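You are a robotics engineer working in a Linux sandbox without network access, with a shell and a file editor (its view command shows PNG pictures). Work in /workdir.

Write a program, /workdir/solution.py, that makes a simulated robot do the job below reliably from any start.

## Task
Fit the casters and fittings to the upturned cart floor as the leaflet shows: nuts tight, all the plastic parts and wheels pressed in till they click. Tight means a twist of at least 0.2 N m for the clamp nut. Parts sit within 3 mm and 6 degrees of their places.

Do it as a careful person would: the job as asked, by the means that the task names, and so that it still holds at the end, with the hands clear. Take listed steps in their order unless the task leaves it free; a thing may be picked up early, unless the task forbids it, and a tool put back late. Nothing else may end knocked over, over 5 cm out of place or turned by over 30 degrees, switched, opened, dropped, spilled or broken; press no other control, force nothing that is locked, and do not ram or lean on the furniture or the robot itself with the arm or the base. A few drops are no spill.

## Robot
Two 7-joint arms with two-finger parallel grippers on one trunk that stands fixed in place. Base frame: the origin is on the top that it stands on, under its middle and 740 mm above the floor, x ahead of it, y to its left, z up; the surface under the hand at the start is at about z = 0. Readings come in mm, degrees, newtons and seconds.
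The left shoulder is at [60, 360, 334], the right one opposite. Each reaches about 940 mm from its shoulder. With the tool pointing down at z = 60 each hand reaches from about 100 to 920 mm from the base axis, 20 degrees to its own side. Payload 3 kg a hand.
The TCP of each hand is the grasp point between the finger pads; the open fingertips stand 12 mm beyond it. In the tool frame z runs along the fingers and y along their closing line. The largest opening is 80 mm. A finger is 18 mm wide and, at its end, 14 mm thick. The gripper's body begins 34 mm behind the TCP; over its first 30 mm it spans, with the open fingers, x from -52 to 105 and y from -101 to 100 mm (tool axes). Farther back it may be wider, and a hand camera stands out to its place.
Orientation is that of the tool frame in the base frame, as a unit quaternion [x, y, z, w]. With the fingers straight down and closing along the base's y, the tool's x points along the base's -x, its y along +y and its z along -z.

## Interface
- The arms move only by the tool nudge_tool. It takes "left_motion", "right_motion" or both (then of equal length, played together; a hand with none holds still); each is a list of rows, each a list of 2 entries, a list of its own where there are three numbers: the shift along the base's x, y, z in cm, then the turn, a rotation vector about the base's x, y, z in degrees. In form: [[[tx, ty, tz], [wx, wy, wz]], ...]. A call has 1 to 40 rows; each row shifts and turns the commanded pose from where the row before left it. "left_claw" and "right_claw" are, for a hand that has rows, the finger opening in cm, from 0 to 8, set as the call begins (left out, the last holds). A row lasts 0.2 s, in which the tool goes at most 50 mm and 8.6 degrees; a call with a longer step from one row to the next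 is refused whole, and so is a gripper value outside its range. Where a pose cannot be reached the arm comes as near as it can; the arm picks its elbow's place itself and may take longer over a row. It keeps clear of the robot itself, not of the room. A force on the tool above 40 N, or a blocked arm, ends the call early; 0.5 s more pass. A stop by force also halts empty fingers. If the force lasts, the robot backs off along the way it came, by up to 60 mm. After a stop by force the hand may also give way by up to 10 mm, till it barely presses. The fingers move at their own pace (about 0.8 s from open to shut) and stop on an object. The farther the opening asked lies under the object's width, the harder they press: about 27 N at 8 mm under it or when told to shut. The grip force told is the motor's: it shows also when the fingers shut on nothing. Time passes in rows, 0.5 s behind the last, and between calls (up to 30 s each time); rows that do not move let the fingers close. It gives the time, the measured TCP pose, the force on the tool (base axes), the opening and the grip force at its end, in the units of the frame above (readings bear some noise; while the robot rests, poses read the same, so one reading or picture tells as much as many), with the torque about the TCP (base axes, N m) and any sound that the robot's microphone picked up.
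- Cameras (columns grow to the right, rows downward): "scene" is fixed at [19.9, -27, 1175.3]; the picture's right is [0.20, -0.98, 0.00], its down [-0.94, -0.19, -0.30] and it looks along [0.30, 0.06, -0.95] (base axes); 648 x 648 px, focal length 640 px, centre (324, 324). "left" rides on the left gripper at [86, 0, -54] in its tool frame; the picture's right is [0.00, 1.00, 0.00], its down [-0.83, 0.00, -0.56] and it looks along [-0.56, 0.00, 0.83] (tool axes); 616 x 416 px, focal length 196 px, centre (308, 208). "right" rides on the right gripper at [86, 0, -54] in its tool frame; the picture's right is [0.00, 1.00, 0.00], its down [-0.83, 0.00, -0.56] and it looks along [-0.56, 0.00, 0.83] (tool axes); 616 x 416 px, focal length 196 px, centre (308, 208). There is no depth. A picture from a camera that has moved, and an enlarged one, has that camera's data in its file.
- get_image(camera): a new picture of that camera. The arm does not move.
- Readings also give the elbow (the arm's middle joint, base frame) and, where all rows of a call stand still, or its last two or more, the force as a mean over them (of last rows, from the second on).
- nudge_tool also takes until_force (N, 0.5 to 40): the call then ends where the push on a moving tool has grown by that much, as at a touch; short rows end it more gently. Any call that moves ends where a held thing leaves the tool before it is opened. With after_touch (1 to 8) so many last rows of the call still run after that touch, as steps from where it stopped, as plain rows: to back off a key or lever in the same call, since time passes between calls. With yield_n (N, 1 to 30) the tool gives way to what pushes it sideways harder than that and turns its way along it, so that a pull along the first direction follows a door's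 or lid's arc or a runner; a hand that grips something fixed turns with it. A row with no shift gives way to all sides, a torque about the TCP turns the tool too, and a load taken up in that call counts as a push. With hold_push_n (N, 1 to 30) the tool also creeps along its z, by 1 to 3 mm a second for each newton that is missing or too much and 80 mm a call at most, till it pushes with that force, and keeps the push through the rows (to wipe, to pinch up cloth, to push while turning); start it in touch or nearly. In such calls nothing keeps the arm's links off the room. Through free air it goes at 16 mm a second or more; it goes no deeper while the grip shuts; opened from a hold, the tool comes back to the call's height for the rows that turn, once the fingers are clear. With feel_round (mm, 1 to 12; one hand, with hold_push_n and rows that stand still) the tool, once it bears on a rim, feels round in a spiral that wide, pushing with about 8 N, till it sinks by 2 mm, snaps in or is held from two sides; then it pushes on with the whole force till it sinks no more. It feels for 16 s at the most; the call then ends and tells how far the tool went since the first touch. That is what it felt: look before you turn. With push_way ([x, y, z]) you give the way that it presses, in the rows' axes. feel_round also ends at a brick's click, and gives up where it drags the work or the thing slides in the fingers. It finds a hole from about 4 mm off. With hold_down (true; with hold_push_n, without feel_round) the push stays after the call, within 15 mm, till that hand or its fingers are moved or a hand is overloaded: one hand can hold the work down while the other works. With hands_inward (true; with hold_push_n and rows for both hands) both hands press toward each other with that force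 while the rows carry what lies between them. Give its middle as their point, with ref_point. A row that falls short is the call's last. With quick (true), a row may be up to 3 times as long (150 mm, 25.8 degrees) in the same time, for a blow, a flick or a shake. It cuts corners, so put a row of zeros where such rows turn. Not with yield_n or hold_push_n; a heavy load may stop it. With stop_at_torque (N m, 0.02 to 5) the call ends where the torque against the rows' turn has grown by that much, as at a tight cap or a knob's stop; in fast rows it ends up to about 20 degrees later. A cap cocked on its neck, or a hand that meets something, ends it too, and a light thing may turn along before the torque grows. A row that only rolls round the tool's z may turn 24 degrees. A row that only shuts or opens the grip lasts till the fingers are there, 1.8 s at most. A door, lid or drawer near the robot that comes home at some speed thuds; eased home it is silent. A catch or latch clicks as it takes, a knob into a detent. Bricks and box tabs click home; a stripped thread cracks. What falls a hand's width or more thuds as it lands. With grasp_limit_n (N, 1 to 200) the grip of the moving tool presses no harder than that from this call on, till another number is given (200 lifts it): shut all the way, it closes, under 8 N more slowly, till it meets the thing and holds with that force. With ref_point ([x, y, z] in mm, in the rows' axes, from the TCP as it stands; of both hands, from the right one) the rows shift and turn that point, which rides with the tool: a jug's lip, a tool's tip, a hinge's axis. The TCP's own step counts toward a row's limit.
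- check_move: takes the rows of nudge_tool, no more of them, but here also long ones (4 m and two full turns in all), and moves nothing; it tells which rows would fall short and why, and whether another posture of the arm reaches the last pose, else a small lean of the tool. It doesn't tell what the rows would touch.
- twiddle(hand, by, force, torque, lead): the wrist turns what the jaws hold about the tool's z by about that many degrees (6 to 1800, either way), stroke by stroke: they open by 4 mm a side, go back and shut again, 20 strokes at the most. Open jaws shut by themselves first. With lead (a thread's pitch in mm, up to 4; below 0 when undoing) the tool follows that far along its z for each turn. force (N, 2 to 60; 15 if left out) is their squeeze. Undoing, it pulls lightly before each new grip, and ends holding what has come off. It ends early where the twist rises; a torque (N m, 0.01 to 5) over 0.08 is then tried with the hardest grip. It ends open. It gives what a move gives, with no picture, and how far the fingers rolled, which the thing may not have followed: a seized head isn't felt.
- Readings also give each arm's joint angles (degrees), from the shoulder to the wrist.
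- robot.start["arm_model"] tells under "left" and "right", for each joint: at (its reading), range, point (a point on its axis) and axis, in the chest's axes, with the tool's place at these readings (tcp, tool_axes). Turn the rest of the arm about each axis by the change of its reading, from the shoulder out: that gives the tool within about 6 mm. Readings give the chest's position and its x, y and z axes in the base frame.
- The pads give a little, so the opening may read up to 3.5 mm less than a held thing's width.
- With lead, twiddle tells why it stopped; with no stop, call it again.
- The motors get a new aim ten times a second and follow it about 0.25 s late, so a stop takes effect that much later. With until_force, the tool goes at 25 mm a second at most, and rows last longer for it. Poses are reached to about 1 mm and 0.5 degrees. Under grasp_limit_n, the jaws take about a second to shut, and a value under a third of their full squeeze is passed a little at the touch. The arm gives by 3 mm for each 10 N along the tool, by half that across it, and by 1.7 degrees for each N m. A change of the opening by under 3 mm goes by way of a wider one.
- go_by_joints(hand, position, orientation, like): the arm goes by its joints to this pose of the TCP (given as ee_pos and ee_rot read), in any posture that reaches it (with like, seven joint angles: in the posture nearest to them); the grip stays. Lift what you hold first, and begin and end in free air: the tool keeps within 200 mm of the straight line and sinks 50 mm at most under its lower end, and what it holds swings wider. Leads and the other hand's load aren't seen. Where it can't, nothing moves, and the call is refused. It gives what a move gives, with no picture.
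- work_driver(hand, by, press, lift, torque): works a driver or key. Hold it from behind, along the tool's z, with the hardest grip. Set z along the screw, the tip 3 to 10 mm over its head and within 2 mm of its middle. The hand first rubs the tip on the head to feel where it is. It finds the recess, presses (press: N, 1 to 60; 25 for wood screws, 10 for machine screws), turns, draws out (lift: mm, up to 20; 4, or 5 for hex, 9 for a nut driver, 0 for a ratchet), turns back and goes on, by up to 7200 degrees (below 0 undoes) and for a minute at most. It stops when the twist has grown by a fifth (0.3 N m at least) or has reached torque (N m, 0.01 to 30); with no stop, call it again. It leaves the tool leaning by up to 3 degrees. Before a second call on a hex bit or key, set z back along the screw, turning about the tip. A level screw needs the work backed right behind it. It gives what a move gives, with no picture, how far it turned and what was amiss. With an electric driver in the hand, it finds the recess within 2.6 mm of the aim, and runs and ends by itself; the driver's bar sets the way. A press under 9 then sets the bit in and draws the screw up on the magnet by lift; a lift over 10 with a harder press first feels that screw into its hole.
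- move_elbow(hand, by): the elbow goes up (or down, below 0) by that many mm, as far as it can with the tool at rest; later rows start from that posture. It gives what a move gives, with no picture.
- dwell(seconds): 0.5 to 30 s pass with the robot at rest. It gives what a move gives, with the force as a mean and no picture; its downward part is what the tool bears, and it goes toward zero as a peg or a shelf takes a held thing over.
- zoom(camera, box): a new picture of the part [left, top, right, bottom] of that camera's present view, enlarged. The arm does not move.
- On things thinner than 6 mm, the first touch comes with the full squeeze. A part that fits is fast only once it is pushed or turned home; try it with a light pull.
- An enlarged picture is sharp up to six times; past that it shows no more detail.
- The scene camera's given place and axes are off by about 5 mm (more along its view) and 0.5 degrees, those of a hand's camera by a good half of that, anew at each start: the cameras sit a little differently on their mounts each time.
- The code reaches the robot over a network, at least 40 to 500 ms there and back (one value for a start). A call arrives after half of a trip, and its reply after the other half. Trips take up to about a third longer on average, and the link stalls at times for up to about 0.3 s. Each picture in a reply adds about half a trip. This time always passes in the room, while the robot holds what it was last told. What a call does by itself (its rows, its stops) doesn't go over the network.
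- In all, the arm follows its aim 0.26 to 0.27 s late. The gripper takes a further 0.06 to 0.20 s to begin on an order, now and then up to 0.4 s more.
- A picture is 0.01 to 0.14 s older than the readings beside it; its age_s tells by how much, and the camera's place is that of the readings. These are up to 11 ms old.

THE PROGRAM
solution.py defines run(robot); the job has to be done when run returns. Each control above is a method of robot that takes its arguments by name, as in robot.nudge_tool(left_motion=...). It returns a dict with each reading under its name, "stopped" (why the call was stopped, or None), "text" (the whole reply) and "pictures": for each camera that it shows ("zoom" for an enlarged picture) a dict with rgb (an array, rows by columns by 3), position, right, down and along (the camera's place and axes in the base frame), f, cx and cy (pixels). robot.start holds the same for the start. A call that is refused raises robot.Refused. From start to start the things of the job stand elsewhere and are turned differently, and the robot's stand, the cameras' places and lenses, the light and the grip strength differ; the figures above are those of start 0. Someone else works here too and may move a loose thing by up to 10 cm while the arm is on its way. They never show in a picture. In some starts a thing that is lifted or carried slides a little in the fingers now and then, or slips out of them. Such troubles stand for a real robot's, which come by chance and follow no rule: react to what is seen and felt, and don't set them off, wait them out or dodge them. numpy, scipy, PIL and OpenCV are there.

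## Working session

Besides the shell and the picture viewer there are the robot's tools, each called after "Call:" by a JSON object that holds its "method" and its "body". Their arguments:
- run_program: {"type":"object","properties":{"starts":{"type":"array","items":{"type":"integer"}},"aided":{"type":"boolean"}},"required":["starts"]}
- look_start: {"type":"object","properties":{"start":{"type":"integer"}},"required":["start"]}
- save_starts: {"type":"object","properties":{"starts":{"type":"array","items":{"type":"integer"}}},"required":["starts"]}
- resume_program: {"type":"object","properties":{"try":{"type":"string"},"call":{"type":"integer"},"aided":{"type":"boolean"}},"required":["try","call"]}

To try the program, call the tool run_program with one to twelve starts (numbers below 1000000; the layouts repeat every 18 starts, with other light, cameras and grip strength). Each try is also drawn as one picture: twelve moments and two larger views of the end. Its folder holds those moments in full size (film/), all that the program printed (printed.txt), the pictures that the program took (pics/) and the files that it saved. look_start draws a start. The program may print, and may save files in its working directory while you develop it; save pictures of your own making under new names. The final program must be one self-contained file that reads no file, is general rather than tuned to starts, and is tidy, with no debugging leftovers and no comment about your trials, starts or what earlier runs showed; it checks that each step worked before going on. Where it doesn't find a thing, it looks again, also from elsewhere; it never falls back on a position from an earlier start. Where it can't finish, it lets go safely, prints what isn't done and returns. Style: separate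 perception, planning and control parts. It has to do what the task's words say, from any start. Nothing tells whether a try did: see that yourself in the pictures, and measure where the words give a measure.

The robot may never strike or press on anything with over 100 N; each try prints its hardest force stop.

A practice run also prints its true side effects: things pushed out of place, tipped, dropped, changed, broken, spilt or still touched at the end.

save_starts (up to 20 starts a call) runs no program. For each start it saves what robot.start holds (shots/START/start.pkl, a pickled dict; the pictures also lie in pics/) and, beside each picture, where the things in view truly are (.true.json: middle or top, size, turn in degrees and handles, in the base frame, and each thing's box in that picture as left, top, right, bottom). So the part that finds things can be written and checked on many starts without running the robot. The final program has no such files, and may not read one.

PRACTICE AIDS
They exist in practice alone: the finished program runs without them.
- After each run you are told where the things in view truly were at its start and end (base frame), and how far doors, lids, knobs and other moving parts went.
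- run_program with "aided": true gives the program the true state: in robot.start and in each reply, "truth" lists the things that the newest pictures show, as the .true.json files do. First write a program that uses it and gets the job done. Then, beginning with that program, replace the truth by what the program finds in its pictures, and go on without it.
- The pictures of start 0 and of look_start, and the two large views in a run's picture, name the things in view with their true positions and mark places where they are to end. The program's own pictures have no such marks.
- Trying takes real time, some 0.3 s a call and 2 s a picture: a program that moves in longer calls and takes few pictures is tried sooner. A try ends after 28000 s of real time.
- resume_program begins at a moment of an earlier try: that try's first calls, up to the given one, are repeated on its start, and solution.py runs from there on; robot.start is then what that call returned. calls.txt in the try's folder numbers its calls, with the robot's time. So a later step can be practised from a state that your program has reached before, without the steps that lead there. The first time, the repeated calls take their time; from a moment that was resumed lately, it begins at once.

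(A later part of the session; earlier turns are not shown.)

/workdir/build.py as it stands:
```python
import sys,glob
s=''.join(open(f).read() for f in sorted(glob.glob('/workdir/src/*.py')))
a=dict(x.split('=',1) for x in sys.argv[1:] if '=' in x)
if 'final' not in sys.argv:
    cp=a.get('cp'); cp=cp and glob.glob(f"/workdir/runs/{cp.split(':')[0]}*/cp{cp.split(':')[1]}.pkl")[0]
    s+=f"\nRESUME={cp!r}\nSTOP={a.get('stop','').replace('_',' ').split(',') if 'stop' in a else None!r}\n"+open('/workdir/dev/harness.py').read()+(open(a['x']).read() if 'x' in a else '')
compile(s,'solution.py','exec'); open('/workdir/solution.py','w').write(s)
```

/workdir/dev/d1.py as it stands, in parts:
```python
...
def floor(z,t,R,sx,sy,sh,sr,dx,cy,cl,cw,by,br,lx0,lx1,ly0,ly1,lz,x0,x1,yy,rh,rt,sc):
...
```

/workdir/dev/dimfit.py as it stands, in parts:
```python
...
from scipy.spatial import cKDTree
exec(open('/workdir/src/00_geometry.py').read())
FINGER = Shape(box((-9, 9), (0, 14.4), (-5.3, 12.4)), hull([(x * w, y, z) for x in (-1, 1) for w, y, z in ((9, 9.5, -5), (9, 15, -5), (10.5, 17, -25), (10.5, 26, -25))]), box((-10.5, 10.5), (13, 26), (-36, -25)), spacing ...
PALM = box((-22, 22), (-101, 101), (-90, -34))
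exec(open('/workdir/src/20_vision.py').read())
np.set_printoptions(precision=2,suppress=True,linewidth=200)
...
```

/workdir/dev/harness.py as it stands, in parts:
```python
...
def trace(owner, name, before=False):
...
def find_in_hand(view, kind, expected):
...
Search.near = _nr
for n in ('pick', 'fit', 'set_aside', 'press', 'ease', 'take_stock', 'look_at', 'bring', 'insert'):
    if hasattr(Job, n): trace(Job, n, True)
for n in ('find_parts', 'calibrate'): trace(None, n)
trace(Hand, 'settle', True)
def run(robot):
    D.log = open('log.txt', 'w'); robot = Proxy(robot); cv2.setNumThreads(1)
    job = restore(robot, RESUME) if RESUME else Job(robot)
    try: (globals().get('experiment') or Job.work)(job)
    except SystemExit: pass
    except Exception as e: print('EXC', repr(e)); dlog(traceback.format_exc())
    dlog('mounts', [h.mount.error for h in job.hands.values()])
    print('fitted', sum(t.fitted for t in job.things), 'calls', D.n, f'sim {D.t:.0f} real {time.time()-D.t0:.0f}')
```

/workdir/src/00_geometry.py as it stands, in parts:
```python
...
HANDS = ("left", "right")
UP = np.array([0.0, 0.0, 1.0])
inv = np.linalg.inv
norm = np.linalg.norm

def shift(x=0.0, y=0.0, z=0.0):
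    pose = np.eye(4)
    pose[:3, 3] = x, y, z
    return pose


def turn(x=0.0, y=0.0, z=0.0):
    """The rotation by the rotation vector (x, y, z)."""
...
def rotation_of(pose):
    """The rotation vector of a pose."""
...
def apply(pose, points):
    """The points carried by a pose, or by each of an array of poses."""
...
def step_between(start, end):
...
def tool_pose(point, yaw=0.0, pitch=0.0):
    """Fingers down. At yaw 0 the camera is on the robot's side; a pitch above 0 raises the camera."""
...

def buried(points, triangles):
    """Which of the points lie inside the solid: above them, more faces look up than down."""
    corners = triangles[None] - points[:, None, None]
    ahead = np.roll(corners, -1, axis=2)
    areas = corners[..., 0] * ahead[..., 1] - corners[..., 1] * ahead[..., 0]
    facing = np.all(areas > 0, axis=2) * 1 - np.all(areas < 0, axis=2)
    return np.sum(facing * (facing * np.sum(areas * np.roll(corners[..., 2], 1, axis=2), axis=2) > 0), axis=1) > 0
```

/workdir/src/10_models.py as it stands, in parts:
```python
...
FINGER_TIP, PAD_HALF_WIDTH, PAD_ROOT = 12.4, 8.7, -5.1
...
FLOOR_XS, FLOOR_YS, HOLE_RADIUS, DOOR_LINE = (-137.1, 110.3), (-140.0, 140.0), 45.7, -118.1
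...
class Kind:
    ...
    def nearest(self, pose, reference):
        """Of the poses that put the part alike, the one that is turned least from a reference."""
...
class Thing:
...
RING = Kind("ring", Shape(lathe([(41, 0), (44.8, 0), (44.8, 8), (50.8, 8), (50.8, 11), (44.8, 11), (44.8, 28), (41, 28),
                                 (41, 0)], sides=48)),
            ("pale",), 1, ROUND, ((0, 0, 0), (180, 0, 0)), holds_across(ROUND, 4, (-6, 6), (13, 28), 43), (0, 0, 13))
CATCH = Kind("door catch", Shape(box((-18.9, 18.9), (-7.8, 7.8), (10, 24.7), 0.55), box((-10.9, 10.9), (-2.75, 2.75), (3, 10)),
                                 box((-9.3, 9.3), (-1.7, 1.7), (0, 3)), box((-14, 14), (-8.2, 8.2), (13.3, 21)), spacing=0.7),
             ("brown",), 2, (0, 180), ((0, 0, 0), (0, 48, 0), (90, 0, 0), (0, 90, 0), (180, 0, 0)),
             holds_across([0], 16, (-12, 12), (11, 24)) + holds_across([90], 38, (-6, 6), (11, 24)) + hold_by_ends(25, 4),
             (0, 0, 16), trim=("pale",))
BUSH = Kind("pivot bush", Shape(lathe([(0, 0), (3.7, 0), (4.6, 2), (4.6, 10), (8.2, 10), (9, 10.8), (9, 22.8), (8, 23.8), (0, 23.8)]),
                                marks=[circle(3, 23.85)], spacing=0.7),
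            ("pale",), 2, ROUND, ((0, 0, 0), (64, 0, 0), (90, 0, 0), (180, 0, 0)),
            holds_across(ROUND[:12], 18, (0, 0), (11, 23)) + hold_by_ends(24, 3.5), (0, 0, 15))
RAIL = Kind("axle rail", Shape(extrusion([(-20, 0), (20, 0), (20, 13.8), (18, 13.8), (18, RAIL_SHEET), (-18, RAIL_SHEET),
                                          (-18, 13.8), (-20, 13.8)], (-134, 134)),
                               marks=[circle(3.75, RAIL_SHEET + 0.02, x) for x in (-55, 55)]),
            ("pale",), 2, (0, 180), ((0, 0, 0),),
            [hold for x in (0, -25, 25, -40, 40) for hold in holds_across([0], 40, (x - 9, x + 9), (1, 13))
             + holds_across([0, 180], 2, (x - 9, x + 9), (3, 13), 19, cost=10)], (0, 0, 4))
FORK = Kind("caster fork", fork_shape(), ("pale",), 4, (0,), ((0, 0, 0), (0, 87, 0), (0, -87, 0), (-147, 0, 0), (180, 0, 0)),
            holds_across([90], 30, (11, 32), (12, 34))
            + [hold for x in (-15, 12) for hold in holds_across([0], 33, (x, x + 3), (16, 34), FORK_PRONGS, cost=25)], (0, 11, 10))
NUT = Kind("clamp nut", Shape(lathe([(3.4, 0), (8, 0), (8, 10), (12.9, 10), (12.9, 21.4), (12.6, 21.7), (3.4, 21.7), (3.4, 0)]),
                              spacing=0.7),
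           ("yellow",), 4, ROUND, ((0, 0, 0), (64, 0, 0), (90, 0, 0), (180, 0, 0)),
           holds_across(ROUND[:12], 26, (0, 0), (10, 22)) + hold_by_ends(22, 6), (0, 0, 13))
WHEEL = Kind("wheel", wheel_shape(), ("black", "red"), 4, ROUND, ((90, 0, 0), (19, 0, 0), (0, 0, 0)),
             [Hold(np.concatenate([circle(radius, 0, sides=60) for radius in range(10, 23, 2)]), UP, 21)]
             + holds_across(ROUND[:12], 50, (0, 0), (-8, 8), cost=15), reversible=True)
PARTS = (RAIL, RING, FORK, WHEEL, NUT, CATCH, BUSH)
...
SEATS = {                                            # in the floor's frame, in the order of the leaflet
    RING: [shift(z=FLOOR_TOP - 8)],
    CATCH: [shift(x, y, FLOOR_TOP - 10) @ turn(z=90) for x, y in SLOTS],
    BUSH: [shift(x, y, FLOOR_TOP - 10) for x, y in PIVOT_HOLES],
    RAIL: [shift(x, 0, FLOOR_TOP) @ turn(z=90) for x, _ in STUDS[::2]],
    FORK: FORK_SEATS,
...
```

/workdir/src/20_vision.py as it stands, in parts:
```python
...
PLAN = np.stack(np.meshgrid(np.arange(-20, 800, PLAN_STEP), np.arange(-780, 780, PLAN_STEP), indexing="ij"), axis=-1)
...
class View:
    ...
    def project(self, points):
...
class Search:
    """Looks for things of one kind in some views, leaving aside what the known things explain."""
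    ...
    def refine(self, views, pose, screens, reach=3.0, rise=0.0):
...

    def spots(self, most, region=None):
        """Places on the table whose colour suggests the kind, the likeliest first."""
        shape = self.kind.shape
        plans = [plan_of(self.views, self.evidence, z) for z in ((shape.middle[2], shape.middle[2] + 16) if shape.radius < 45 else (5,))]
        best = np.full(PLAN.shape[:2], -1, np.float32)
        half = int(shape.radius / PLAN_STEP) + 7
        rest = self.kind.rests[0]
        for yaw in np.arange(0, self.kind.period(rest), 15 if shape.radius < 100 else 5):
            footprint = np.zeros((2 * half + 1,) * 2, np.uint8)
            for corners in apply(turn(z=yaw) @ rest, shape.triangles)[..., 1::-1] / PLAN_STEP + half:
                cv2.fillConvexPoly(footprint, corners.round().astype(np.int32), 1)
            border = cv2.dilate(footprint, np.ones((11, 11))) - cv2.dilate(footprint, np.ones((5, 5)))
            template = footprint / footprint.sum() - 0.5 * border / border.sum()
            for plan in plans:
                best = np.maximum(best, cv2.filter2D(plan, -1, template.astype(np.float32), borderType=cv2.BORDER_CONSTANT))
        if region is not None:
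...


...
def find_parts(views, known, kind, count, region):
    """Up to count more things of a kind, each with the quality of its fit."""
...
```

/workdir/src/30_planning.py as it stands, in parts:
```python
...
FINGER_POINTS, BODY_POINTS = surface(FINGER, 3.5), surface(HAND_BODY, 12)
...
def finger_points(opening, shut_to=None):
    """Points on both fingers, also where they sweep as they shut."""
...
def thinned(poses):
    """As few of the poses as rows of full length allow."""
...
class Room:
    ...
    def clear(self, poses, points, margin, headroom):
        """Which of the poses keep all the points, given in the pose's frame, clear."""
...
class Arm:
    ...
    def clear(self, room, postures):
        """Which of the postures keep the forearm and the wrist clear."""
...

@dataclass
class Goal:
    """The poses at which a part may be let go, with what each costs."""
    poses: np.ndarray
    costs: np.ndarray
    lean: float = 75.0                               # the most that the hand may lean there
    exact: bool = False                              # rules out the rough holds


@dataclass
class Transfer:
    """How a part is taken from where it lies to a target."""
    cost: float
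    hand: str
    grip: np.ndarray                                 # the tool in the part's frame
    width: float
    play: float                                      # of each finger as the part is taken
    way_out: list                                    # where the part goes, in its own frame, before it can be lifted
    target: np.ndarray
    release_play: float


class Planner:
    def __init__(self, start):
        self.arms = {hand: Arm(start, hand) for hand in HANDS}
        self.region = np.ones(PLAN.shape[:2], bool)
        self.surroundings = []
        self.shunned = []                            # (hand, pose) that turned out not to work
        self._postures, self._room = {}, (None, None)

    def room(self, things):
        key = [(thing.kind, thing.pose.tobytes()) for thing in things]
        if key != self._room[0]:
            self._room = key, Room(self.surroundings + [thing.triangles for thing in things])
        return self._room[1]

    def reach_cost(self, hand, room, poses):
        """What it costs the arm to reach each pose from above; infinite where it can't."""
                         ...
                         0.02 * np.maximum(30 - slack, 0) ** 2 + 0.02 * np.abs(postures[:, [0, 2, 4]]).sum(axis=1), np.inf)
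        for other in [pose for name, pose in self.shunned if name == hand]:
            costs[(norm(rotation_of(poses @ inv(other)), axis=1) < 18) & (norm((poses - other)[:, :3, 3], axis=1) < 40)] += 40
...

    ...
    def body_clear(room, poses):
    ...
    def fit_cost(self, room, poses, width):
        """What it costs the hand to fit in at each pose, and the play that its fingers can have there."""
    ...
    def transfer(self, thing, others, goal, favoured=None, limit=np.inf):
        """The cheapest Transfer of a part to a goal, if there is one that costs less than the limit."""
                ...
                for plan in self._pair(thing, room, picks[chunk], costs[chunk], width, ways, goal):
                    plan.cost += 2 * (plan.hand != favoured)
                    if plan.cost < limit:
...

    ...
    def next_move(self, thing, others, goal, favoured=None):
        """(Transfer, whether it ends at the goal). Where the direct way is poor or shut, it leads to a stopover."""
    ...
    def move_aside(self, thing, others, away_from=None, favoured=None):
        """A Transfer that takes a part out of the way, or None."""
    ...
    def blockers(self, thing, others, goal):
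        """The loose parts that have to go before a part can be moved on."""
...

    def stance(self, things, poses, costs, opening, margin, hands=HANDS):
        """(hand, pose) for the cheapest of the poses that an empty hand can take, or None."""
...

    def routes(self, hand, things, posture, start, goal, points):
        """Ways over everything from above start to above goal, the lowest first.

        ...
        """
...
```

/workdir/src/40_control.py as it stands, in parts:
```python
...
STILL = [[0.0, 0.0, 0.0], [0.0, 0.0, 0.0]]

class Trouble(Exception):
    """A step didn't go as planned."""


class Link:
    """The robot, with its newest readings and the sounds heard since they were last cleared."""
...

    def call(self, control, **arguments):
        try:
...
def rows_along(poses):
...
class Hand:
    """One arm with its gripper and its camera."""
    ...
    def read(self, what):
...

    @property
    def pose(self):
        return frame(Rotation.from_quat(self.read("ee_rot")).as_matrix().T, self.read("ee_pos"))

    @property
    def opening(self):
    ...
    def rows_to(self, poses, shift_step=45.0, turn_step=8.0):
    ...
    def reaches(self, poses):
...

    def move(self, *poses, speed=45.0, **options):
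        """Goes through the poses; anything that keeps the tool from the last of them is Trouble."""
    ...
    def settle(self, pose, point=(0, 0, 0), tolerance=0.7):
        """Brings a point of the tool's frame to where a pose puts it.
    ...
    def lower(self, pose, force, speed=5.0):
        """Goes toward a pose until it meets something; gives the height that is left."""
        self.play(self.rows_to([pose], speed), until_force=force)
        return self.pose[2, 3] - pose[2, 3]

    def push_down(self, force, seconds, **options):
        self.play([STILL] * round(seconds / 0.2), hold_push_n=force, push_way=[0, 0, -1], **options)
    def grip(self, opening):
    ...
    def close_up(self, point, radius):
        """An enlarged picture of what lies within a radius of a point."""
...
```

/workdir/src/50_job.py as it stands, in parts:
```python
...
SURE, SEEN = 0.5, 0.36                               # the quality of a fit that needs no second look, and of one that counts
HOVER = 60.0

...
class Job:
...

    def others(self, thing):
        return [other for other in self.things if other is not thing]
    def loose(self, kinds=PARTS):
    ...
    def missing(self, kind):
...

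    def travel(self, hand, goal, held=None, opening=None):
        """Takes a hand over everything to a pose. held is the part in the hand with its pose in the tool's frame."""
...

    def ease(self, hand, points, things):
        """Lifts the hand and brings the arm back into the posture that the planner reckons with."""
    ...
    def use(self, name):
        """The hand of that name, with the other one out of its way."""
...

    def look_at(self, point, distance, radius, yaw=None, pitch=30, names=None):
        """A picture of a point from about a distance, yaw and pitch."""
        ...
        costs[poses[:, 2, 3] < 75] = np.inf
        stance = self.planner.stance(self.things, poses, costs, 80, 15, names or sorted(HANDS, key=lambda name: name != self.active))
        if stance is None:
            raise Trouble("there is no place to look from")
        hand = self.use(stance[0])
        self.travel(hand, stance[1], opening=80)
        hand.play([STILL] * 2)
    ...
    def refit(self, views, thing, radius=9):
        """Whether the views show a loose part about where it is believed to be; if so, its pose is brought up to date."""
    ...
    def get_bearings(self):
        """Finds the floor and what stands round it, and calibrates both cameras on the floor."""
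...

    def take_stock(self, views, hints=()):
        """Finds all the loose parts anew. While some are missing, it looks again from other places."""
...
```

View /workdir/view/a.png

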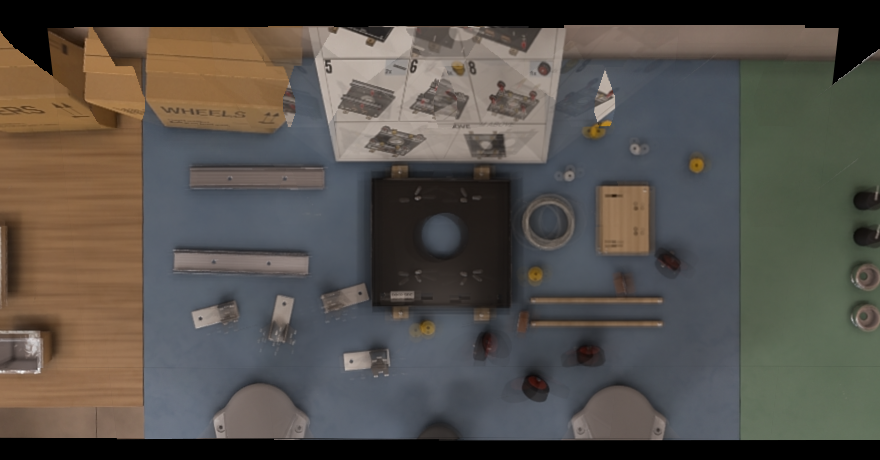

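```bash
cd /workdir && export OMP_NUM_THREADS=1 OPENBLAS_NUM_THREADS=1 && python - <<'E'
p='/workdir/src/50_job.py'; s=open(p).read()
a=s.index('@dataclass\nclass Fitting'); b=s.index('    def others(self')
s=s[:a]+'''@dataclass
class Fitting:
    """How a kind of part goes into its seat."""
    depth: float                                     # from the first possible touch down to the seat
    clicks: bool
    let_go: tuple = (0,)                             # the heights over the seat at which the fingers may open
    lean: float = 56.0                               # the most that the hand may lean


FITTINGS = {RING: Fitting(8, True), CATCH: Fitting(10, True), BUSH: Fitting(10, True, (3, 5)), RAIL: Fitting(20, False, (0, 4, 8, 12)),
            FORK: Fitting(18, False), NUT: Fitting(15.5, False, lean=2), WHEEL: Fitting(12, True)}


@dataclass
class Load:
    """A part in the fingers."""
    thing: Thing
    plan: Transfer
    in_hand: np.ndarray                              # the part in the tool's frame
    source: np.ndarray                               # the tool's pose where the part came free


class Job:
    def __init__(self, robot):
        self.link, self.planner = Link(robot), Planner(robot.start)
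        self.hands = {name: Hand(self.link, name) for name in HANDS}
        self.things, self.floor = [], None
        self.active, self.load = None, None          # the name of the hand at work, and what it holds
        self.astray = []                             # where to look for the parts that were lost track of

    @property
    def hand(self):
        return self.hands[self.active]

'''+s[b:]

a=s.index('    def travel(self'); b=s.index('    def ease(self')
s=s[:a]+'''    def travel(self, hand, goal, opening=None):
        """Takes a hand, and what it holds, over everything to a pose."""
        points = np.r_[finger_points(hand.opening), finger_points(hand.opening if opening is None else opening)]
        if self.load:
            points = np.r_[points, apply(self.load.in_hand, self.load.thing.kind.shape.skin)]
        for eased in (False, True):
            if eased:
                self.ease(hand)
            routes = self.planner.routes(hand.name, self.things, hand.read("joint angles"), hand.pose, goal, points)
            for poses in itertools.islice(routes, 5):
                if hand.reaches([*poses, goal]):
                    if poses[0, 2, 3] > hand.pose[2, 3] + 2:
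                        hand.move(poses[0])
                    hand.move(*thinned(poses), opening=opening)
                    if poses[-1, 2, 3] > goal[2, 3] + 2:
                        hand.move(goal)
                    return
        self.planner.shunned.append((hand.name, goal))
        raise Trouble(f"the {hand.name} hand finds no way")

'''+s[b:]
s=s.replace("def ease(self, hand, points, things):","def ease(self, hand):")

a=s.index('    def take_stock(self'); b=s.index('def run(robot)')
s=s[:a]+'''    def take_stock(self, views, places):
        """Finds the missing parts in the views; while some are still missing, it looks at the places in turn."""
        doubted = []
        for place in [None] * bool(views) + places:
            if not any(self.missing(kind) for kind in PARTS):
                break
            try:
                if place is not None:
                    views = views + [self.look_at(place, 230, 230)]
                for kind in PARTS:
                    for quality, thing in find_parts(views, self.things, kind, self.missing(kind), self.planner.region):
                        if not self.missing(kind) or any(other.kind is kind and norm(other.middle - thing.middle) < 12 for other in doubted):
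                            continue
                        if quality < SURE:
                            doubted.append(Thing(kind, thing.pose))
                            views = views + [self.look_at(thing.middle, 170, kind.shape.radius + 40)]
                        if quality >= SURE or self.refit(views[-1:], thing, 14):
                            self.things.append(thing)
            except Trouble:
                continue

    def survey(self, views):
        """Finds all the loose parts anew."""
        self.things = [thing for thing in self.things if thing not in self.loose()]
        ys = PLAN[self.planner.region][:, 1]
        self.take_stock(views, [np.r_[x, y, 0] for x in (130, 660, 400) for y in np.linspace(ys.min() + 110, ys.max() - 110, 4)])

    def see_seated(self, kind, seat):
        """The part that sits in a seat, or None. If the hand doesn't see it from where it is, it takes a better look."""
        middle, radius = apply(seat, kind.shape.middle), kind.shape.radius + 20
        for again in (False, True):
            view = self.look_at(middle, radius + 110, radius) if again else self.hand.close_up(middle, radius)
            quality, pose = Search([view], kind, self.things).in_seat(seat, FITTINGS[kind].depth)
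            if quality > SEATED:
                return Thing(kind, pose)
        return None

    # ---------------------------------------------------------------- handling

    def lose_track(self, thing):
        self.things.remove(thing)
        self.astray = [thing.middle]

    def pick(self, thing, plan):
        """Takes a part and lifts it, unless the plan no longer suits what is seen; tells which."""
        hand, before = self.use(plan.hand), thing.pose
        if not hand.can_take(plan.target @ plan.grip):
            self.planner.shunned.append((hand.name, plan.target @ plan.grip))
            return False
        self.travel(hand, shift(z=HOVER) @ thing.pose @ plan.grip, opening=80)
        hand.play([STILL])
        views = [hand.close_up(thing.middle, thing.kind.shape.radius + 30)]
        if not self.refit(views, thing):
            self.lose_track(thing)
            raise Trouble(f"the {thing.kind.name} is not where it was")
        for other in self.loose():
            if other is not thing and views[0].holds(views[0].project(other.middle), 30):
                search = Search(views, other.kind, self.others(other))
                pose = search.refine(views, other.pose, search.screens(other.middle))
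                if search.quality(views, pose, search.screens(other.middle)) > SURE:
                    other.pose = pose
        tool, way_out = thing.pose @ plan.grip, [thing.pose @ pose @ plan.grip for pose in plan.way_out]
        play = self.planner.fit_cost(self.planner.room(self.others(thing)), tool[None], plan.width)[1][0]
        change = step_between(before, thing.pose)
        if not play or norm(change[3:]) > 12 or norm(change[:3]) > (1.5 if way_out else 12):
            return False
        if not hand.reaches([shift(z=HOVER) @ tool, tool, *way_out]):
            self.planner.shunned.append((hand.name, tool))
            return False
        self.lose_track(thing)
        above = shift(z=np.clip(apply(thing.pose, thing.kind.shape.corners)[:, 2].max() + 22 - tool[2, 3], 12, HOVER)) @ tool
        hand.move(shift(z=HOVER) @ tool, opening=plan.width + 2 * play)
        for pose in (above, tool):
            if hand.lower(pose, 4) > 2.5:
                self.planner.shunned.append((hand.name, tool))
                raise Trouble(f"the fingers met something on the way down to the {thing.kind.name}")
            hand.settle(pose)
        self.load = Load(thing, plan, inv(plan.grip), [tool, *way_out][-1])
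        hand.grip(0)
        self.check_hold()
        if way_out:
            hand.move(*way_out, speed=5, until_force=12)
        hand.move(shift(z=30) @ hand.pose, until_force=12)
        return True

    def check_hold(self):
        if not self.hand.holds(self.load.plan.width):
            raise Trouble(f"the {self.load.thing.kind.name} is not in the fingers")

    def bring(self, height):
        """Brings the held part to a height over its target, however it now sits in the fingers; gives the tool's pose there."""
        hand, load = self.hand, self.load
        kind, target = load.thing.kind, load.plan.target
        self.travel(hand, shift(z=height + 10) @ target @ inv(load.in_hand))
        hand.play([STILL])
        self.check_hold()
        view = hand.close_up(apply(hand.pose @ load.in_hand, kind.shape.middle), kind.shape.radius * 1.1 + 8)
        quality, in_hand = find_in_hand(view, kind, load.in_hand)
        if quality < SEEN:
            raise Trouble(f"it is unclear how the {kind.name} sits in the fingers")
        load.in_hand = kind.nearest(in_hand, load.in_hand)
        tool = target @ inv(load.in_hand)
        if not self.planner.fits(self.things, tool, load.plan.width):
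            raise Trouble(f"the {kind.name} has slid too far in the fingers")
        hand.settle(shift(z=height) @ tool, load.in_hand[:3, 3], 0.5)
        return tool

    def let_go(self, play):
        self.hand.grip(self.load.plan.width + 2 * play)
        self.load = None
        self.hand.move(shift(z=45) @ self.hand.pose, speed=15, until_force=12)

    def set_aside(self, thing, plan):
        if self.pick(thing, plan):
            tool = self.bring(6)
            self.hand.lower(shift(z=-1) @ tool, 2, speed=1)
            self.astray = [plan.target[:3, 3]]
            self.let_go(plan.release_play)
            self.things.append(Thing(thing.kind, plan.target))

    def insert(self, seat):
        """Feels the held part into its seat, as far as the fingers can go with it."""
        hand, kind = self.hand, self.load.thing.kind
        fitting, raised = FITTINGS[kind], self.load.plan.target[2, 3] - seat[2, 3]
        way = fitting.depth - raised
        for _ in range(3):
            tool = self.bring(way + 3)
            self.link.heard = ""
            beyond = shift(z=0 if raised else -2) @ tool
            hand.lower(beyond, 6 if fitting.clicks else 3, speed=2)
            if kind is NUT:
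                return
            if hand.height_over(tool) > max(way - 3, 1.5):
                hand.feel_round(4, 8)
            if fitting.clicks and not raised and not self.link.clicked and hand.height_over(tool) < way - 3:
                hand.lower(shift(z=-10) @ hand.pose, 22, speed=1)
            self.check_hold()
            if self.link.clicked or hand.height_over(tool) < (way - 3 if fitting.clicks else 1.5):
                return
            hand.move(shift(z=way + 13) @ tool, until_force=12)
        raise Trouble(f"the {kind.name} doesn't go into its seat")

    def tighten(self, seat):
        hand = self.hand
        hand.push_down(4, 1)
        for _ in range(6):
            reply = self.link.call("twiddle", hand=hand.name, by=900, lead=1.0, torque=0.3)
            hand.close_up(seat[:3, 3] + 20 * UP, 40)
            if "twist" in reply["text"] and hand.pose[2, 3] < 45:
                break

    def press(self, thing, seat):
        """Presses a part home with the fingertips."""
        top, opening = apply(seat, thing.kind.shape.corners)[:, 2].max(), 78 if thing.kind is RING else 0
        poses = np.array([tool_pose((*thing.middle[:2], top + FINGER_TIP), yaw) for yaw in range(0, 360, 15)])
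        turns = norm(rotation_of(poses @ inv(self.hand.pose)), axis=1)
        name, pose = self.planner.stance(self.others(thing), poses, 0.03 * turns, opening, 2, self.active)
        hand, above = self.use(name), shift(z=FITTINGS[thing.kind].depth + 3) @ pose
        self.travel(hand, shift(z=25) @ above, opening)
        hand.move(above)
        hand.settle(above)
        hand.lower(pose, 3, speed=2)
        for force in (12, 22, 30):
            if not self.link.clicked:
                hand.lower(shift(z=-12) @ pose, force, speed=1)
        left = hand.height_over(pose)
        hand.move(shift(z=45) @ pose, speed=15)
        if abs(left) > 2:
            raise Trouble(f"the {thing.kind.name} doesn't go home")

    def fit(self, thing, plan, seat):
        if self.pick(thing, plan):
            self.insert(seat)
            if thing.kind is NUT:
                self.tighten(seat)
            self.astray = [seat[:3, 3]]
            self.let_go(plan.release_play)
            seated = self.see_seated(thing.kind, seat)
            if not seated:
                raise Trouble(f"the {thing.kind.name} is not to be seen in its seat")
            self.secure(seated, seat)

    def secure(self, thing, seat):
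        """Finishes the fitting of a part that sits in its seat."""
        if FITTINGS[thing.kind].clicks and not self.link.clicked:
            self.press(thing, seat)
        self.things.append(Thing(thing.kind, seat, fitted=True))

    # ---------------------------------------------------------------- the steps

    def advance(self, kind, seat):
        """Makes the next move toward a part of the kind in the seat."""
        planner, fitting = self.planner, FITTINGS[kind]
        goal = Goal(np.array([shift(z=height) @ seat @ like for like in kind.likes for height in fitting.let_go]),
                    np.tile(0.8 * np.array(fitting.let_go), len(kind.likes)), fitting.lean, True)
        for thing in self.loose():
            if thing.kind is not kind and norm((thing.middle - self.floor[:3, 3])[:2]) < HOLE_RADIUS:
                return self.set_aside(thing, planner.move_aside(thing, self.others(thing), favoured=self.active))
        direct = {thing: planner.transfer(thing, self.others(thing), goal, self.active) for thing in self.loose([kind])}
        for thing in sorted(direct, key=lambda thing: direct[thing].cost if direct[thing] else np.inf):
            plan, final = planner.next_move(thing, self.others(thing), goal, self.active)
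            if plan:
                return self.fit(thing, plan, seat) if final else self.set_aside(thing, plan)
        for thing in direct:
            for other in planner.blockers(thing, self.others(thing), goal):
                plan = planner.move_aside(other, self.others(other), thing.middle, self.active)
                if plan:
                    return self.set_aside(other, plan)
        raise Trouble(f"no {kind.name} can be taken")

    def work(self):
        if self.floor is None:
            self.survey(self.get_bearings())
        for kind, seats in SEATS.items():
            for number, seat in enumerate(seats):
                for _ in range(6):
                    if sum(thing.kind is kind and thing.fitted for thing in self.things) > number:
                        break
                    self.advance(kind, self.floor @ seat)


'''+s[b:]
s=s.replace("HOVER = 60.0","SEATED = 0.1\nHOVER = 60.0")
s=s.replace('''        stance = self.planner.stance(self.things, poses, costs, 80, 15, names or sorted(HANDS, key=lambda name: name != self.active))
        if stance is None:
            raise Trouble("there is no place to look from")
        hand = self.use(stance[0])
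        self.travel(hand, stance[1], opening=80)''','''        name, pose = self.planner.stance(self.things, poses, costs, 80, 15, self.active, names)
        hand = self.use(name)
        self.travel(hand, pose, opening=80)''').replace("pitch=30, names=None","pitch=30, names=HANDS")
open(p,'w').write(s)

p='/workdir/src/30_planning.py'; s=open(p).read()
a=s.index('    def stance(self'); b=s.index('    def routes(self')
s=s[:a]+'''    def fits(self, things, pose, width):
        """Whether there is just room for a hand that holds something of that width."""
        room = self.room(things)
        return room.clear(pose[None], finger_points(width + 2), 0, 0)[0] and room.clear(pose[None], BODY_POINTS, 3, 2)[0]

    def stance(self, things, poses, costs, opening, margin, favoured, hands=HANDS):
        """(hand, pose) for the cheapest of the poses that an empty hand can take."""
        room = self.room(things)
        free = room.clear(poses, finger_points(opening), margin, margin / 2) & self.body_clear(room, poses)
        totals = np.array([costs[free] + self.reach_cost(hand, room, poses[free]) + 5 * (hand != favoured) for hand in hands])
        if not np.isfinite(totals).any():
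            raise Trouble("there is no room for the hand")
        hand, best = np.unravel_index(totals.argmin(), totals.shape)
        return hands[hand], poses[free][best]

'''+s[b:]
s=s.replace('''        for other in [pose for name, pose in self.shunned''','''        other_shoulder = self.arms[HANDS[hand == "left"]].pivots[0, :2]
        costs += 0.15 * np.maximum(350 - norm((poses[:, :2, 3] - 100 * poses[:, :2, 2]) - other_shoulder, axis=1), 0)
        for other in [pose for name, pose in self.shunned''')
s=s.replace("plan.cost += 2 * (plan.hand != favoured)","plan.cost += 3 * (plan.hand != favoured)")
open(p,'w').write(s)

p='/workdir/src/40_control.py'; s=open(p).read()
s=s.replace('''class Trouble(Exception):
    """A step didn't go as planned."""


''','')
s=s.replace('''    def call(self, control''','''    @property
    def clicked(self):
        return "snap" in self.heard or "click" in self.heard

    def call(self, control''')
s=s.replace('''    def move(self, *poses''','''    def can_take(self, pose):
        """Whether any posture of the arm reaches a pose."""
        return "no clear posture" not in self.link.call("check_move", **{f"{self.name}_motion": rows_along([self.pose, pose])})["text"]

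    def holds(self, width):
        return max(width - 6, 0.8) < self.opening < width + 3 and self.read("gripper_force") > 5

    def height_over(self, pose):
        return self.pose[2, 3] - pose[2, 3]

    def move(self, *poses''')
s=s.replace('''        return self.pose[2, 3] - pose[2, 3]

    def push_down''','''        return self.height_over(pose)

    def feel_round(self, width, force):
        self.push_down(force, 0.4, feel_round=width)

    def push_down''')
open(p,'w').write(s)
p='/workdir/src/00_geometry.py'; s=open(p).read()
s=s.replace('''def shift(x=0.0''','''class Trouble(Exception):
    """A step didn't go as planned."""


def shift(x=0.0''',1).replace("\n\n\n\ndef buried","\n\n\ndef buried")
open(p,'w').write(s)

p='/workdir/src/20_vision.py'; s=open(p).read()
s=s.replace('''    def spots(self, most''','''    def in_seat(self, seat, depth):
        """(quality, pose) of the best fit in a seat, or up to depth above it."""
        screens = self.screens(seat[:3, 3])
        fits = [self.refine(self.views, shift(z=height) @ seat, screens, 1.5, 1.0) for height in np.arange(0, depth + 2, 2.5)]
        return max(((self.quality(self.views, pose, screens), pose) for pose in fits), key=lambda fit: fit[0])

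    def spots(self, most''')
open(p,'w').write(s)

p='/workdir/dev/harness.py'; s=open(p).read()
s=s.replace("for n in ('find_parts', 'calibrate')","trace(Search, 'in_seat')\nfor n in ('find_parts', 'calibrate')").replace("'bring', 'insert')","'insert', 'recover', 'survey', 'tighten')").replace("trace(Hand, 'settle', True)\n","").replace("('pick', 'fit'","('fit'")
open(p,'w').write(s)
E
cat > dev/exp3.py <<'E'

def experiment(job):
    hand = job.use('right')
    job.travel(hand, tool_pose((680, -300, 200), 0, -80), opening=0)
    hand.play(hand.rows_to([tool_pose((900, -300, 200), 0, -80)], 3), until_force=2.5)
    hand.move(tool_pose((680, -300, 200), 0, -80))
    Job.work(job)
E
python build.py cp=014_start2:107 x=dev/exp3.py
```

```text
(no output)
```

Call:
{"method": "resume_program", "body": {"try": "014_start2", "call": 107}}

```text
start 2: the program ran to its end; ended at 197 s after 2 calls; force stops 0; side effects: none; picture: runs/016_start2/film.png
truly, at the start (base frame, mm): axle rail middle [391.0, 520.0, 7.0], turned -90.0 degrees; axle rail middle [547.0, 497.0, 7.0], turned -109.0 degrees; caster fork middle [195.0, 193.0, 20.0], turned -102.0 degrees; caster fork middle [311.0, 266.0, 20.0], turned -75.0 degrees; caster fork middle [435.0, 293.0, 20.0], turned -44.0 degrees; caster fork middle [240.0, 428.0, 20.0], turned 106.0 degrees; canister ring middle [483.0, -98.0, 14.0], turned -91.0 degrees; door catch middle [370.0, -125.0, 13.0], turned -8.0 degrees; door catch middle [279.0, -424.0, 13.0], turned 81.0 degrees; pivot bush middle [453.0, -183.0, 12.0], turned 11.0 degrees; pivot bush middle [338.0, -404.0, 12.0], turned -143.0 degrees; clamp nut middle [158.0, -5.0, 11.0], turned 60.0 degrees; clamp nut middle [221.0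, 131.0, 11.0], turned -58.0 degrees; clamp nut middle [359.0, -294.0, 11.0], turned 88.0 degrees; clamp nut middle [567.0, -212.0, 11.0], turned -2.0 degrees; small wheel middle [141.0, -150.0, 25.0], turned 10.0 degrees
truly, at the end (base frame, mm): axle rail middle [391.0, 520.0, 7.0], turned -90.0 degrees; axle rail middle [547.0, 497.0, 7.0], turned -109.0 degrees; caster fork middle [195.0, 193.0, 20.0], turned -102.0 degrees; caster fork middle [311.0, 266.0, 20.0], turned -75.0 degrees; caster fork middle [435.0, 293.0, 20.0], turned -44.0 degrees; caster fork middle [240.0, 428.0, 20.0], turned 106.0 degrees; canister ring middle [427.0, 96.0, 23.0], turned -31.0 degrees; door catch middle [309.0, 132.0, 20.0], turned -90.0 degrees; pivot bush middle [453.0, -183.0, 12.0], turned 11.0 degrees; clamp nut middle [158.0, -5.0, 11.0], turned 60.0 degrees; clamp nut middle [221.0, 131.0, 11.0], turned -58.0 degrees; clamp nut middle [359.0, -294.0, 11.0], turned 88.0 degrees; clamp nut middle [567.0, -212.0, 11.0], turned -2.0 degrees; small wheel middle [141.0, -150.0, 25.0], turned 10.0 degrees; small wheel middle [216.0, 50.0, 25.0], turned -85.0 degrees; small wheel middle [353.0, -205.0, 25.0], turned -103.0 degrees
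EXC Trouble('the right hand finds no way')
fitted 2 calls 109 sim 197 real 3
```

```bash
cd /workdir && sed -i 's/-80)/-45)/g' dev/exp3.py && python build.py cp=014_start2:107 x=dev/exp3.py
```

```text
(no output)
```

Call:
{"method": "resume_program", "body": {"try": "014_start2", "call": 107}}

```text
start 2: the program ran to its end; ended at 546 s after 199 calls; force stops 0; side effects: cf fork2 is still touched; picture: runs/017_start2/film.png
truly, at the start (base frame, mm): axle rail middle [391.0, 520.0, 7.0], turned -90.0 degrees; axle rail middle [547.0, 497.0, 7.0], turned -109.0 degrees; caster fork middle [195.0, 193.0, 20.0], turned -102.0 degrees; caster fork middle [311.0, 266.0, 20.0], turned -75.0 degrees; caster fork middle [435.0, 293.0, 20.0], turned -44.0 degrees; caster fork middle [240.0, 428.0, 20.0], turned 106.0 degrees; canister ring middle [483.0, -98.0, 14.0], turned -91.0 degrees; door catch middle [370.0, -125.0, 13.0], turned -8.0 degrees; door catch middle [279.0, -424.0, 13.0], turned 81.0 degrees; pivot bush middle [453.0, -183.0, 12.0], turned 11.0 degrees; pivot bush middle [338.0, -404.0, 12.0], turned -143.0 degrees; clamp nut middle [158.0, -5.0, 11.0], turned 60.0 degrees; clamp nut middle [221.0, 131.0, 11.0], turned -58.0 degrees; clamp nut middle [359.0, -294.0, 11.0], turned 88.0 degrees; clamp nut middle [567.0, -212.0, 11.0], turned -2.0 degrees; small wheel middle [141.0, -150.0, 25.0], turned 10.0 degrees
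truly, at the end (base frame, mm): axle rail middle [502.0, 97.0, 24.0], turned -91.0 degrees; axle rail middle [353.0, 97.0, 24.0], turned 90.0 degrees; caster fork middle [195.0, 193.0, 20.0], turned -102.0 degrees; caster fork middle [502.0, 182.0, 69.0], turned 0.0 degrees; canister ring middle [427.0, 96.0, 23.0], turned -31.0 degrees; door catch middle [309.0, 132.0, 20.0], turned -90.0 degrees; door catch middle [309.0, 60.0, 20.0], turned 90.0 degrees; pivot bush middle [309.0, -24.0, 19.0], turned -96.0 degrees; clamp nut middle [158.0, -5.0, 11.0], turned 60.0 degrees; clamp nut middle [221.0, 131.0, 11.0], turned -58.0 degrees; clamp nut middle [359.0, -294.0, 11.0], turned 88.0 degrees; clamp nut middle [567.0, -212.0, 11.0], turned -2.0 degrees; small wheel middle [141.0, -150.0, 25.0], turned 10.0 degrees; small wheel middle [216.0, 50.0, 25.0], turned -85.0 degrees; small wheel middle [353.0, -205.0, 25.0], turned -103.0 degrees; small wheel middle [236.0, -315.0, 25.0], turned 22.0 degrees
EXC Trouble("the caster fork doesn't go into its seat")
fitted 7 calls 306 sim 546 real 377
```

```bash
cd /workdir && ./L 017 108 | grep -v -E '\] [lr] [0-9]+ \[[^]]*\] (\{claw: [0-9.]*\} )?\([^)]*\) F \[[^]]*\] M \[[^]]*\] w [0-9.]+ $' | cut -c1-230
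```

```text
[110 t207] r 40 [119.95 -0.71 0.66] {uf: 2.5} (775.0,-300.3,200.0 y-0.2 p-44.9) F [-1.7, -0.2, 1.1] M [-0.02, 0.0, 0.01] w 0.0 TOUCH 33 
[111 t209] CP door catch [309.18 59.65 7. ]
[111 t209] > fit door catch@[ 278.9 -424.3 12.4]L0,<right c25 w38 p6.0,6.0 o0 to(310.2,59.7,34.3 y0.2 p30.0)>,(309.2,59.7,7.0 y90.2 p180.0)
[116 t214] = near door catch q0.69 door catch@[ 279.5 -424.2 12.4]L0 was [ 278.9 -424.3 12.4]
[119 t220] r 9 [ -0.15 -0.33 -41. ] {uf: 4} (279.7,-425.2,47.5 y-8.2 p29.7) F [0.1, -0.6, 0.0] M [0.02, -0.01, 0.02] w 50.0 
[121 t223] r 4 [ -0.05 -0.53 -19.48] {uf: 4} (281.1,-424.7,27.7 y-8.8 p29.9) F [0.2, 0.4, 0.1] M [0.01, -0.02, 0.0] w 50.0 
[123 t227] r 1 [ 0. 0. 30.] {uf: 12} (279.7,-424.6,57.8 y-8.8 p29.9) F [-0.3, 0.1, 0.1] M [-0.04, 0.0, -0.01] w 37.3 
[123 t227] > insert (309.2,59.7,7.0 y90.2 p180.0)
[129 t237] = in_hand door catch q0.79 [ 0.77 -0.05 0.54 0.06 0.78 -0.11]
[132 t244] r 8 [ -0.24 0.01 -15.37] {uf: 6} (311.0,59.9,35.0 y-0.0 p29.5) F [0.0, -0.1, 0.1] M [0.05, 0.19, -0.01] w 37.3 TOUCH 8 ( {heard: snap}
[134 t248] r 4 [ 0. 0. 45.] {uf: 12} (311.2,59.0,79.7 y-0.0 p29.5) F [-0.3, -1.0, 0.2] M [-0.01, -0.02, -0.03] w 50.3 
[135 t248] = in_seat (309.2,59.7,7.0 y90.2 p180.0),10 -> [0.84,(309.2,60.1,7.3 y90.5 p180.0)]
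[135 t248] CP pivot bush [308.73 215.65 7. ]
[135 t248] > fit pivot bush@[ 452.9 -182.9 11.9]L0,<right c24 w18 p6.0,6.0 o0 to(308.7,215.7,42.9 y-14.8 p0.0)>,(308.7,215.7,7.0 y0.2 p180.0)
[140 t260] = near pivot bush q0.79 pivot bush@[ 453.6 -182.9 11.9]L0 was [ 452.9 -182.9 11.9]
[143 t266] r 9 [ 0.78 0.05 -44.7 ] {uf: 4} (453.1,-183.6,45.8 y75.0 p0.0) F [-1.2, -0.1, -0.6] M [0.0, -0.07, 0.0] w 29.6 
[146 t270] r 4 [ -0.02 0.25 -15. ] {uf: 4} (453.7,-182.2,31.0 y74.8 p-0.2) F [0.1, -0.7, 0.0] M [0.06, -0.04, -0.02] w 29.6 
[148 t274] r 1 [ 0. 0. 30.] {uf: 12} (453.2,-181.8,60.6 y74.9 p-0.1) F [-0.2, -0.7, 0.6] M [0.0, 0.02, -0.01] w 16.5 
[148 t274] > insert (308.7,215.7,7.0 y0.2 p180.0)
[154 t281] = in_hand pivot bush q0.70 [ 0.05 -0.12 -0.02 0.02 0.03 0. ]
[157 t287] r 5 [-0.3 0.06 -8.32] {uf: 6} (308.6,215.7,43.3 y-15.2 p-0.4) F [1.5, 0.1, -0.9] M [0.04, 0.0, 0.0] w 16.5 
[159 t292] r 3 [ 0. 0. 45.] {uf: 12} (308.2,215.5,87.8 y-15.1 p-0.4) F [0.7, -0.6, 0.7] M [0.02, 0.0, 0.0] w 30.5 
[160 t292] = in_seat (308.7,215.7,7.0 y0.2 p180.0),10 -> [0.93,(308.6,215.7,9.4 y-0.4 p180.0)]
[160 t292] > press pivot bush@[308.6 215.7 21.3]L0,(308.7,215.7,7.0 y0.2 p180.0)
[165 t299] r 7 [ 0.35 -0.48 -12.7 ] {uf: 3} (308.2,216.0,44.3 y-15.2 p0.4) F [-0.9, -0.6, 3.3] M [-0.03, -0.02, 0.01] w 0.0 
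[166 t301] r 14 [ 0.45 -0.28 -13.1 ] {uf: 12} (308.3,216.2,43.5 y-15.2 p0.4) F [-0.4, -0.4, 0.9] M [0.0, -0.03, 0.02] w 0.0 TOUCH 7 ( {heard: snap}
[167 t303] CP pivot bush [309.42 -24.35 7. ]
[167 t303] > fit pivot bush@[ 337.8 -403.5 11.9]L0,<right c27 w18 p6.0,6.0 o0 to(310.8,-23.0,43.7 y45.2 p40.0)>,(309.4,-24.3,7.0 y0.2 p180.0)
[172 t313] = near pivot bush q0.81 pivot bush@[ 338.4 -403.5 11.9]L0 was [ 337.8 -403.5 11.9]
[175 t319] r 10 [ -0.34 0.16 -45.5 ] {uf: 4} (340.7,-403.3,46.0 y0.3 p40.1) F [0.5, 0.4, -0.9] M [0.01, 0.0, 0.04] w 30.0 
[176 t320] r 3 [ -0.44 -0.24 -14.29] {uf: 4} (340.4,-404.2,31.4 y0.3 p40.1) F [-0.2, 0.7, -0.4] M [0.0, -0.01, 0.0] w 30.0 
[178 t324] r 1 [ 0. 0. 30.] {uf: 12} (339.4,-402.5,60.2 y-0.0 p40.0) F [0.0, 0.1, 0.7] M [0.02, -0.04, 0.01] w 16.1 
[178 t324] > insert (309.4,-24.3,7.0 y0.2 p180.0)
[184 t331] = in_hand pivot bush q0.79 [ 0.31 -0.02 0.14 -0.01 0.41 -0.01]
[190 t342] r 4 [ 0.17 -0.25 -7.86] {uf: 6} (310.4,-23.1,42.8 y45.2 p39.8) F [-1.3, 0.2, 0.7] M [0.01, 0.02, 0.01] w 16.1 
[192 t346] r 3 [ 0. 0. 45.] {uf: 12} (310.4,-22.8,87.8 y45.2 p39.8) F [-0.3, -0.4, 0.0] M [0.0, 0.02, 0.02] w 30.3 
[193 t346] = in_seat (309.4,-24.3,7.0 y0.2 p180.0),10 -> [0.93,(309.6,-23.8,9.5 y-0.2 p180.0)]
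[193 t346] > press pivot bush@[309.6 -23.8 21.4]L0,(309.4,-24.3,7.0 y0.2 p180.0)
[201 t358] r 7 [ -0.12 -0.15 -12.2 ] {uf: 3} (309.6,-24.2,43.4 y45.0 p0.2) F [0.4, 0.0, 0.6] M [0.05, -0.01, 0.0] w 0.0 {heard: snap}
[202 t360] CP axle rail [502.18 96.21 17. ]
[202 t360] > fit axle rail@[390.6 520.2 6.9]L0,<left c31 w40 p6.0,3.5 o0 to(502.1,136.2,41.4 y-89.8 p0.0)>,(502.2,96.2,17.0 y90.2 p180.0)
[209 t376] = near axle rail q0.62 axle rail@[391.4 520.2 6.9]L0 was [390.6 520.2 6.9]
[212 t382] l 9 [ 0.68 -0.01 -40.4 ] {uf: 4} (391.4,560.3,35.2 y-89.9 p-0.4) F [0.5, -0.3, 0.2] M [-0.02, 0.02, 0.0] w 51.9 
[213 t383] l 4 [ 0.08 -0.11 -18.8 ] {uf: 4} (391.6,560.5,16.8 y-89.8 p0.1) F [-0.4, 0.4, -0.3] M [-0.03, 0.0, -0.01] w 51.9 
[215 t387] l 1 [ 0. 0. 30.] {uf: 12} (390.6,560.8,45.7 y-90.2 p-0.1) F [0.3, 0.1, -3.0] M [0.12, 0.0, -0.01] w 40.0 
[215 t387] > insert (502.2,96.2,17.0 y90.2 p180.0)
[221 t396] = in_hand axle rail q0.68 [-0.69 0.14 -0.09 0.01 -0.1 -0.34]
[225 t403] l 8 [ 0.06 0.18 -15.12] {uf: 3} (503.2,136.8,53.1 y-90.2 p0.1) F [0.5, -0.6, -2.1] M [0.1, 0.02, 0.0] w 40.0 TOUCH 3 ( 
[226 t422] l 2 [0. 0. 0.] {hold_push_n: 8, feel_round: 4} (503.1,137.8,32.2 y-90.8 p-0.6) F [-8.2, -8.1, 5.3] M [-0.18, -0.05, -0.18] w 40.0 the left tool went since the first touch: [-0.1, 
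[228 t426] l 3 [ 0. 0. 45.] {uf: 12} (506.0,141.6,75.7 y-90.4 p-0.1) F [-0.7, 0.3, 0.5] M [0.02, -0.01, -0.01] w 46.8 
[229 t427] l 1 [-4.8 -4.1 2.4] {uf: 12} (500.4,136.6,78.2 y-91.0 p-0.9) F [-0.2, 0.6, 0.3] M [-0.02, 0.02, 0.0] w 46.8 
[230 t427] = in_seat (502.2,96.2,17.0 y90.2 p180.0),20 -> [0.70,(502.1,96.3,24.5 y90.1 p180.0)]
[230 t427] CP axle rail [352.18 95.78 17. ]
[230 t427] > fit axle rail@[549.2 496.8 6.9]L0,<left c34 w2 p6.0,3.5 o0 to(371.1,135.8,34.9 y-89.8 p0.0)>,(352.2,95.8,17.0 y90.2 p180.0)
[237 t439] = near axle rail q0.55 axle rail@[547.8 499.7 6.9]L0 was [549.2 496.8 6.9]
[240 t445] l 9 [ 0.31 -0.17 -41.4 ] {uf: 4} (517.1,467.0,35.8 y72.3 p0.2) F [-1.1, 0.7, 0.2] M [0.01, -0.01, -0.02] w 13.7 
[241 t446] l 4 [ 0.31 0.43 -17.9 ] {uf: 4} (517.0,467.3,17.4 y72.3 p0.2) F [0.8, 0.0, 0.3] M [-0.03, 0.01, 0.01] w 13.7 
[243 t450] l 1 [ 0. 0. 30.] {uf: 12} (517.3,468.1,47.0 y72.0 p0.3) F [-0.4, 0.0, -2.7] M [-0.04, 0.07, -0.02] w 1.6 
[243 t450] > insert (352.2,95.8,17.0 y90.2 p180.0)
[249 t460] = in_hand axle rail q0.55 [ 0.03 0.25 0.17 0.01 0.34 -0.14]
[251 t465] l 13 [ -0.09 -0.28 -25.66] {uf: 3} (372.1,136.2,55.0 y-89.7 p-0.2) F [-0.1, 0.1, -1.6] M [0.09, -0.04, 0.0] w 1.6 TOUCH 3 ( 
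[252 t470] l 2 [0. 0. 0.] {hold_push_n: 8, feel_round: 4} (372.1,134.8,34.8 y-90.3 p-0.6) F [-0.2, -1.2, -2.3] M [-0.08, -0.06, -0.01] w 1.6 stopped in row 2 (left hand): it sank and bears a
[254 t474] l 4 [ 0. 0. 45.] {uf: 12} (371.8,135.8,80.1 y-90.3 p-0.6) F [0.5, 0.3, -0.2] M [-0.04, 0.0, -0.02] w 9.7 
[255 t474] = in_seat (352.2,95.8,17.0 y90.2 p180.0),20 -> [0.72,(353.3,95.8,17.3 y90.1 p180.0)]
[255 t474] CP caster fork [501.93 182.21 19. ]
[255 t474] > fit caster fork@[434.2 293.7 19.9]L0,<left c7 w30 p6.0,6.0 o0 to(501.9,199.7,47.4 y-89.8 p0.0)>,(501.9,182.2,19.0 y0.2 p180.0)
[260 t480] = near caster fork q0.59 caster fork@[435.1 293.5 19.9]L0 was [434.2 293.7 19.9]
[263 t486] l 6 [ 0.34 0.85 -26. ] {uf: 4} (447.2,306.3,61.9 y-133.6 p-0.4) F [-0.4, 0.4, -0.2] M [-0.02, 0.0, 0.02] w 41.8 
[264 t488] l 7 [ 0.04 -0.15 -33.5 ] {uf: 4} (448.3,305.9,28.9 y-133.7 p0.2) F [0.1, -0.2, 0.4] M [0.03, -0.05, -0.01] w 41.8 
[267 t493] l 1 [ 0. 0. 30.] {uf: 12} (448.0,305.2,57.9 y-133.8 p0.2) F [-0.6, 0.2, -1.1] M [-0.02, 0.0, 0.02] w 29.8 
[267 t493] > insert (501.9,182.2,19.0 y0.2 p180.0)
[273 t499] = in_hand caster fork q0.58 [ 0.07 -0.12 -0.39 -0.02 -0.49 -0.02]
[281 t512] l 12 [ -0.69 -1.43 -22.24] {uf: 3} (502.7,200.0,59.5 y-89.6 p0.3) F [0.2, -0.5, 0.7] M [-0.02, 0.03, 0.01] w 29.8 TOUCH 6 ( 
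[282 t514] l 1 [-0.69 -0.43 18.66] {uf: 12} (500.5,200.4,77.6 y-90.2 p0.4) F [0.1, -0.1, -1.6] M [0.02, 0.01, 0.01] w 29.8 
[286 t516] = in_hand caster fork q0.59 [ 0.13 -0.02 -0.17 -0.03 0.06 0.03]
[294 t530] l 12 [ -0.37 -0.35 -23.73] {uf: 3} (501.7,200.4,59.7 y-89.6 p0.3) F [-0.5, -0.1, -0.4] M [-0.07, 0.03, -0.03] w 29.8 TOUCH 7 ( 
[295 t531] l 1 [ 0.33 -0.95 18.27] {uf: 12} (502.0,199.3,78.0 y-90.1 p0.9) F [0.2, -0.9, -2.1] M [0.01, -0.02, 0.01] w 29.8 
[299 t534] = in_hand caster fork q0.58 [ 0.06 0.01 -0.07 -0.02 0. -0.01]
[305 t544] l 12 [ 0.13 -0.11 -23.01] {uf: 3} (500.9,199.4,59.5 y-90.2 p0.4) F [0.2, 1.0, 0.1] M [0.03, 0.0, -0.02] w 29.8 TOUCH 6 ( 
[306 t546] l 1 [ 1.13 -0.01 18.39] {uf: 12} (501.5,199.4,77.6 y-89.6 p0.4) F [0.6, -0.1, 0.4] M [0.0, 0.01, -0.03] w 29.8 
[306 t546] ! insert TROUBLE the caster fork doesnt go into its seat
[306 t546] ! fit TROUBLE the caster fork doesnt go into its seat
[306 t546] Traceback (most recent call last):
[306 t546] mounts [array([ 1.34, -1.23, 1.56, 0.05, -0.06, -0.03]), array([ 0.97, 0.59, -4.12, 0.13, 0.06, 0.15])]
```

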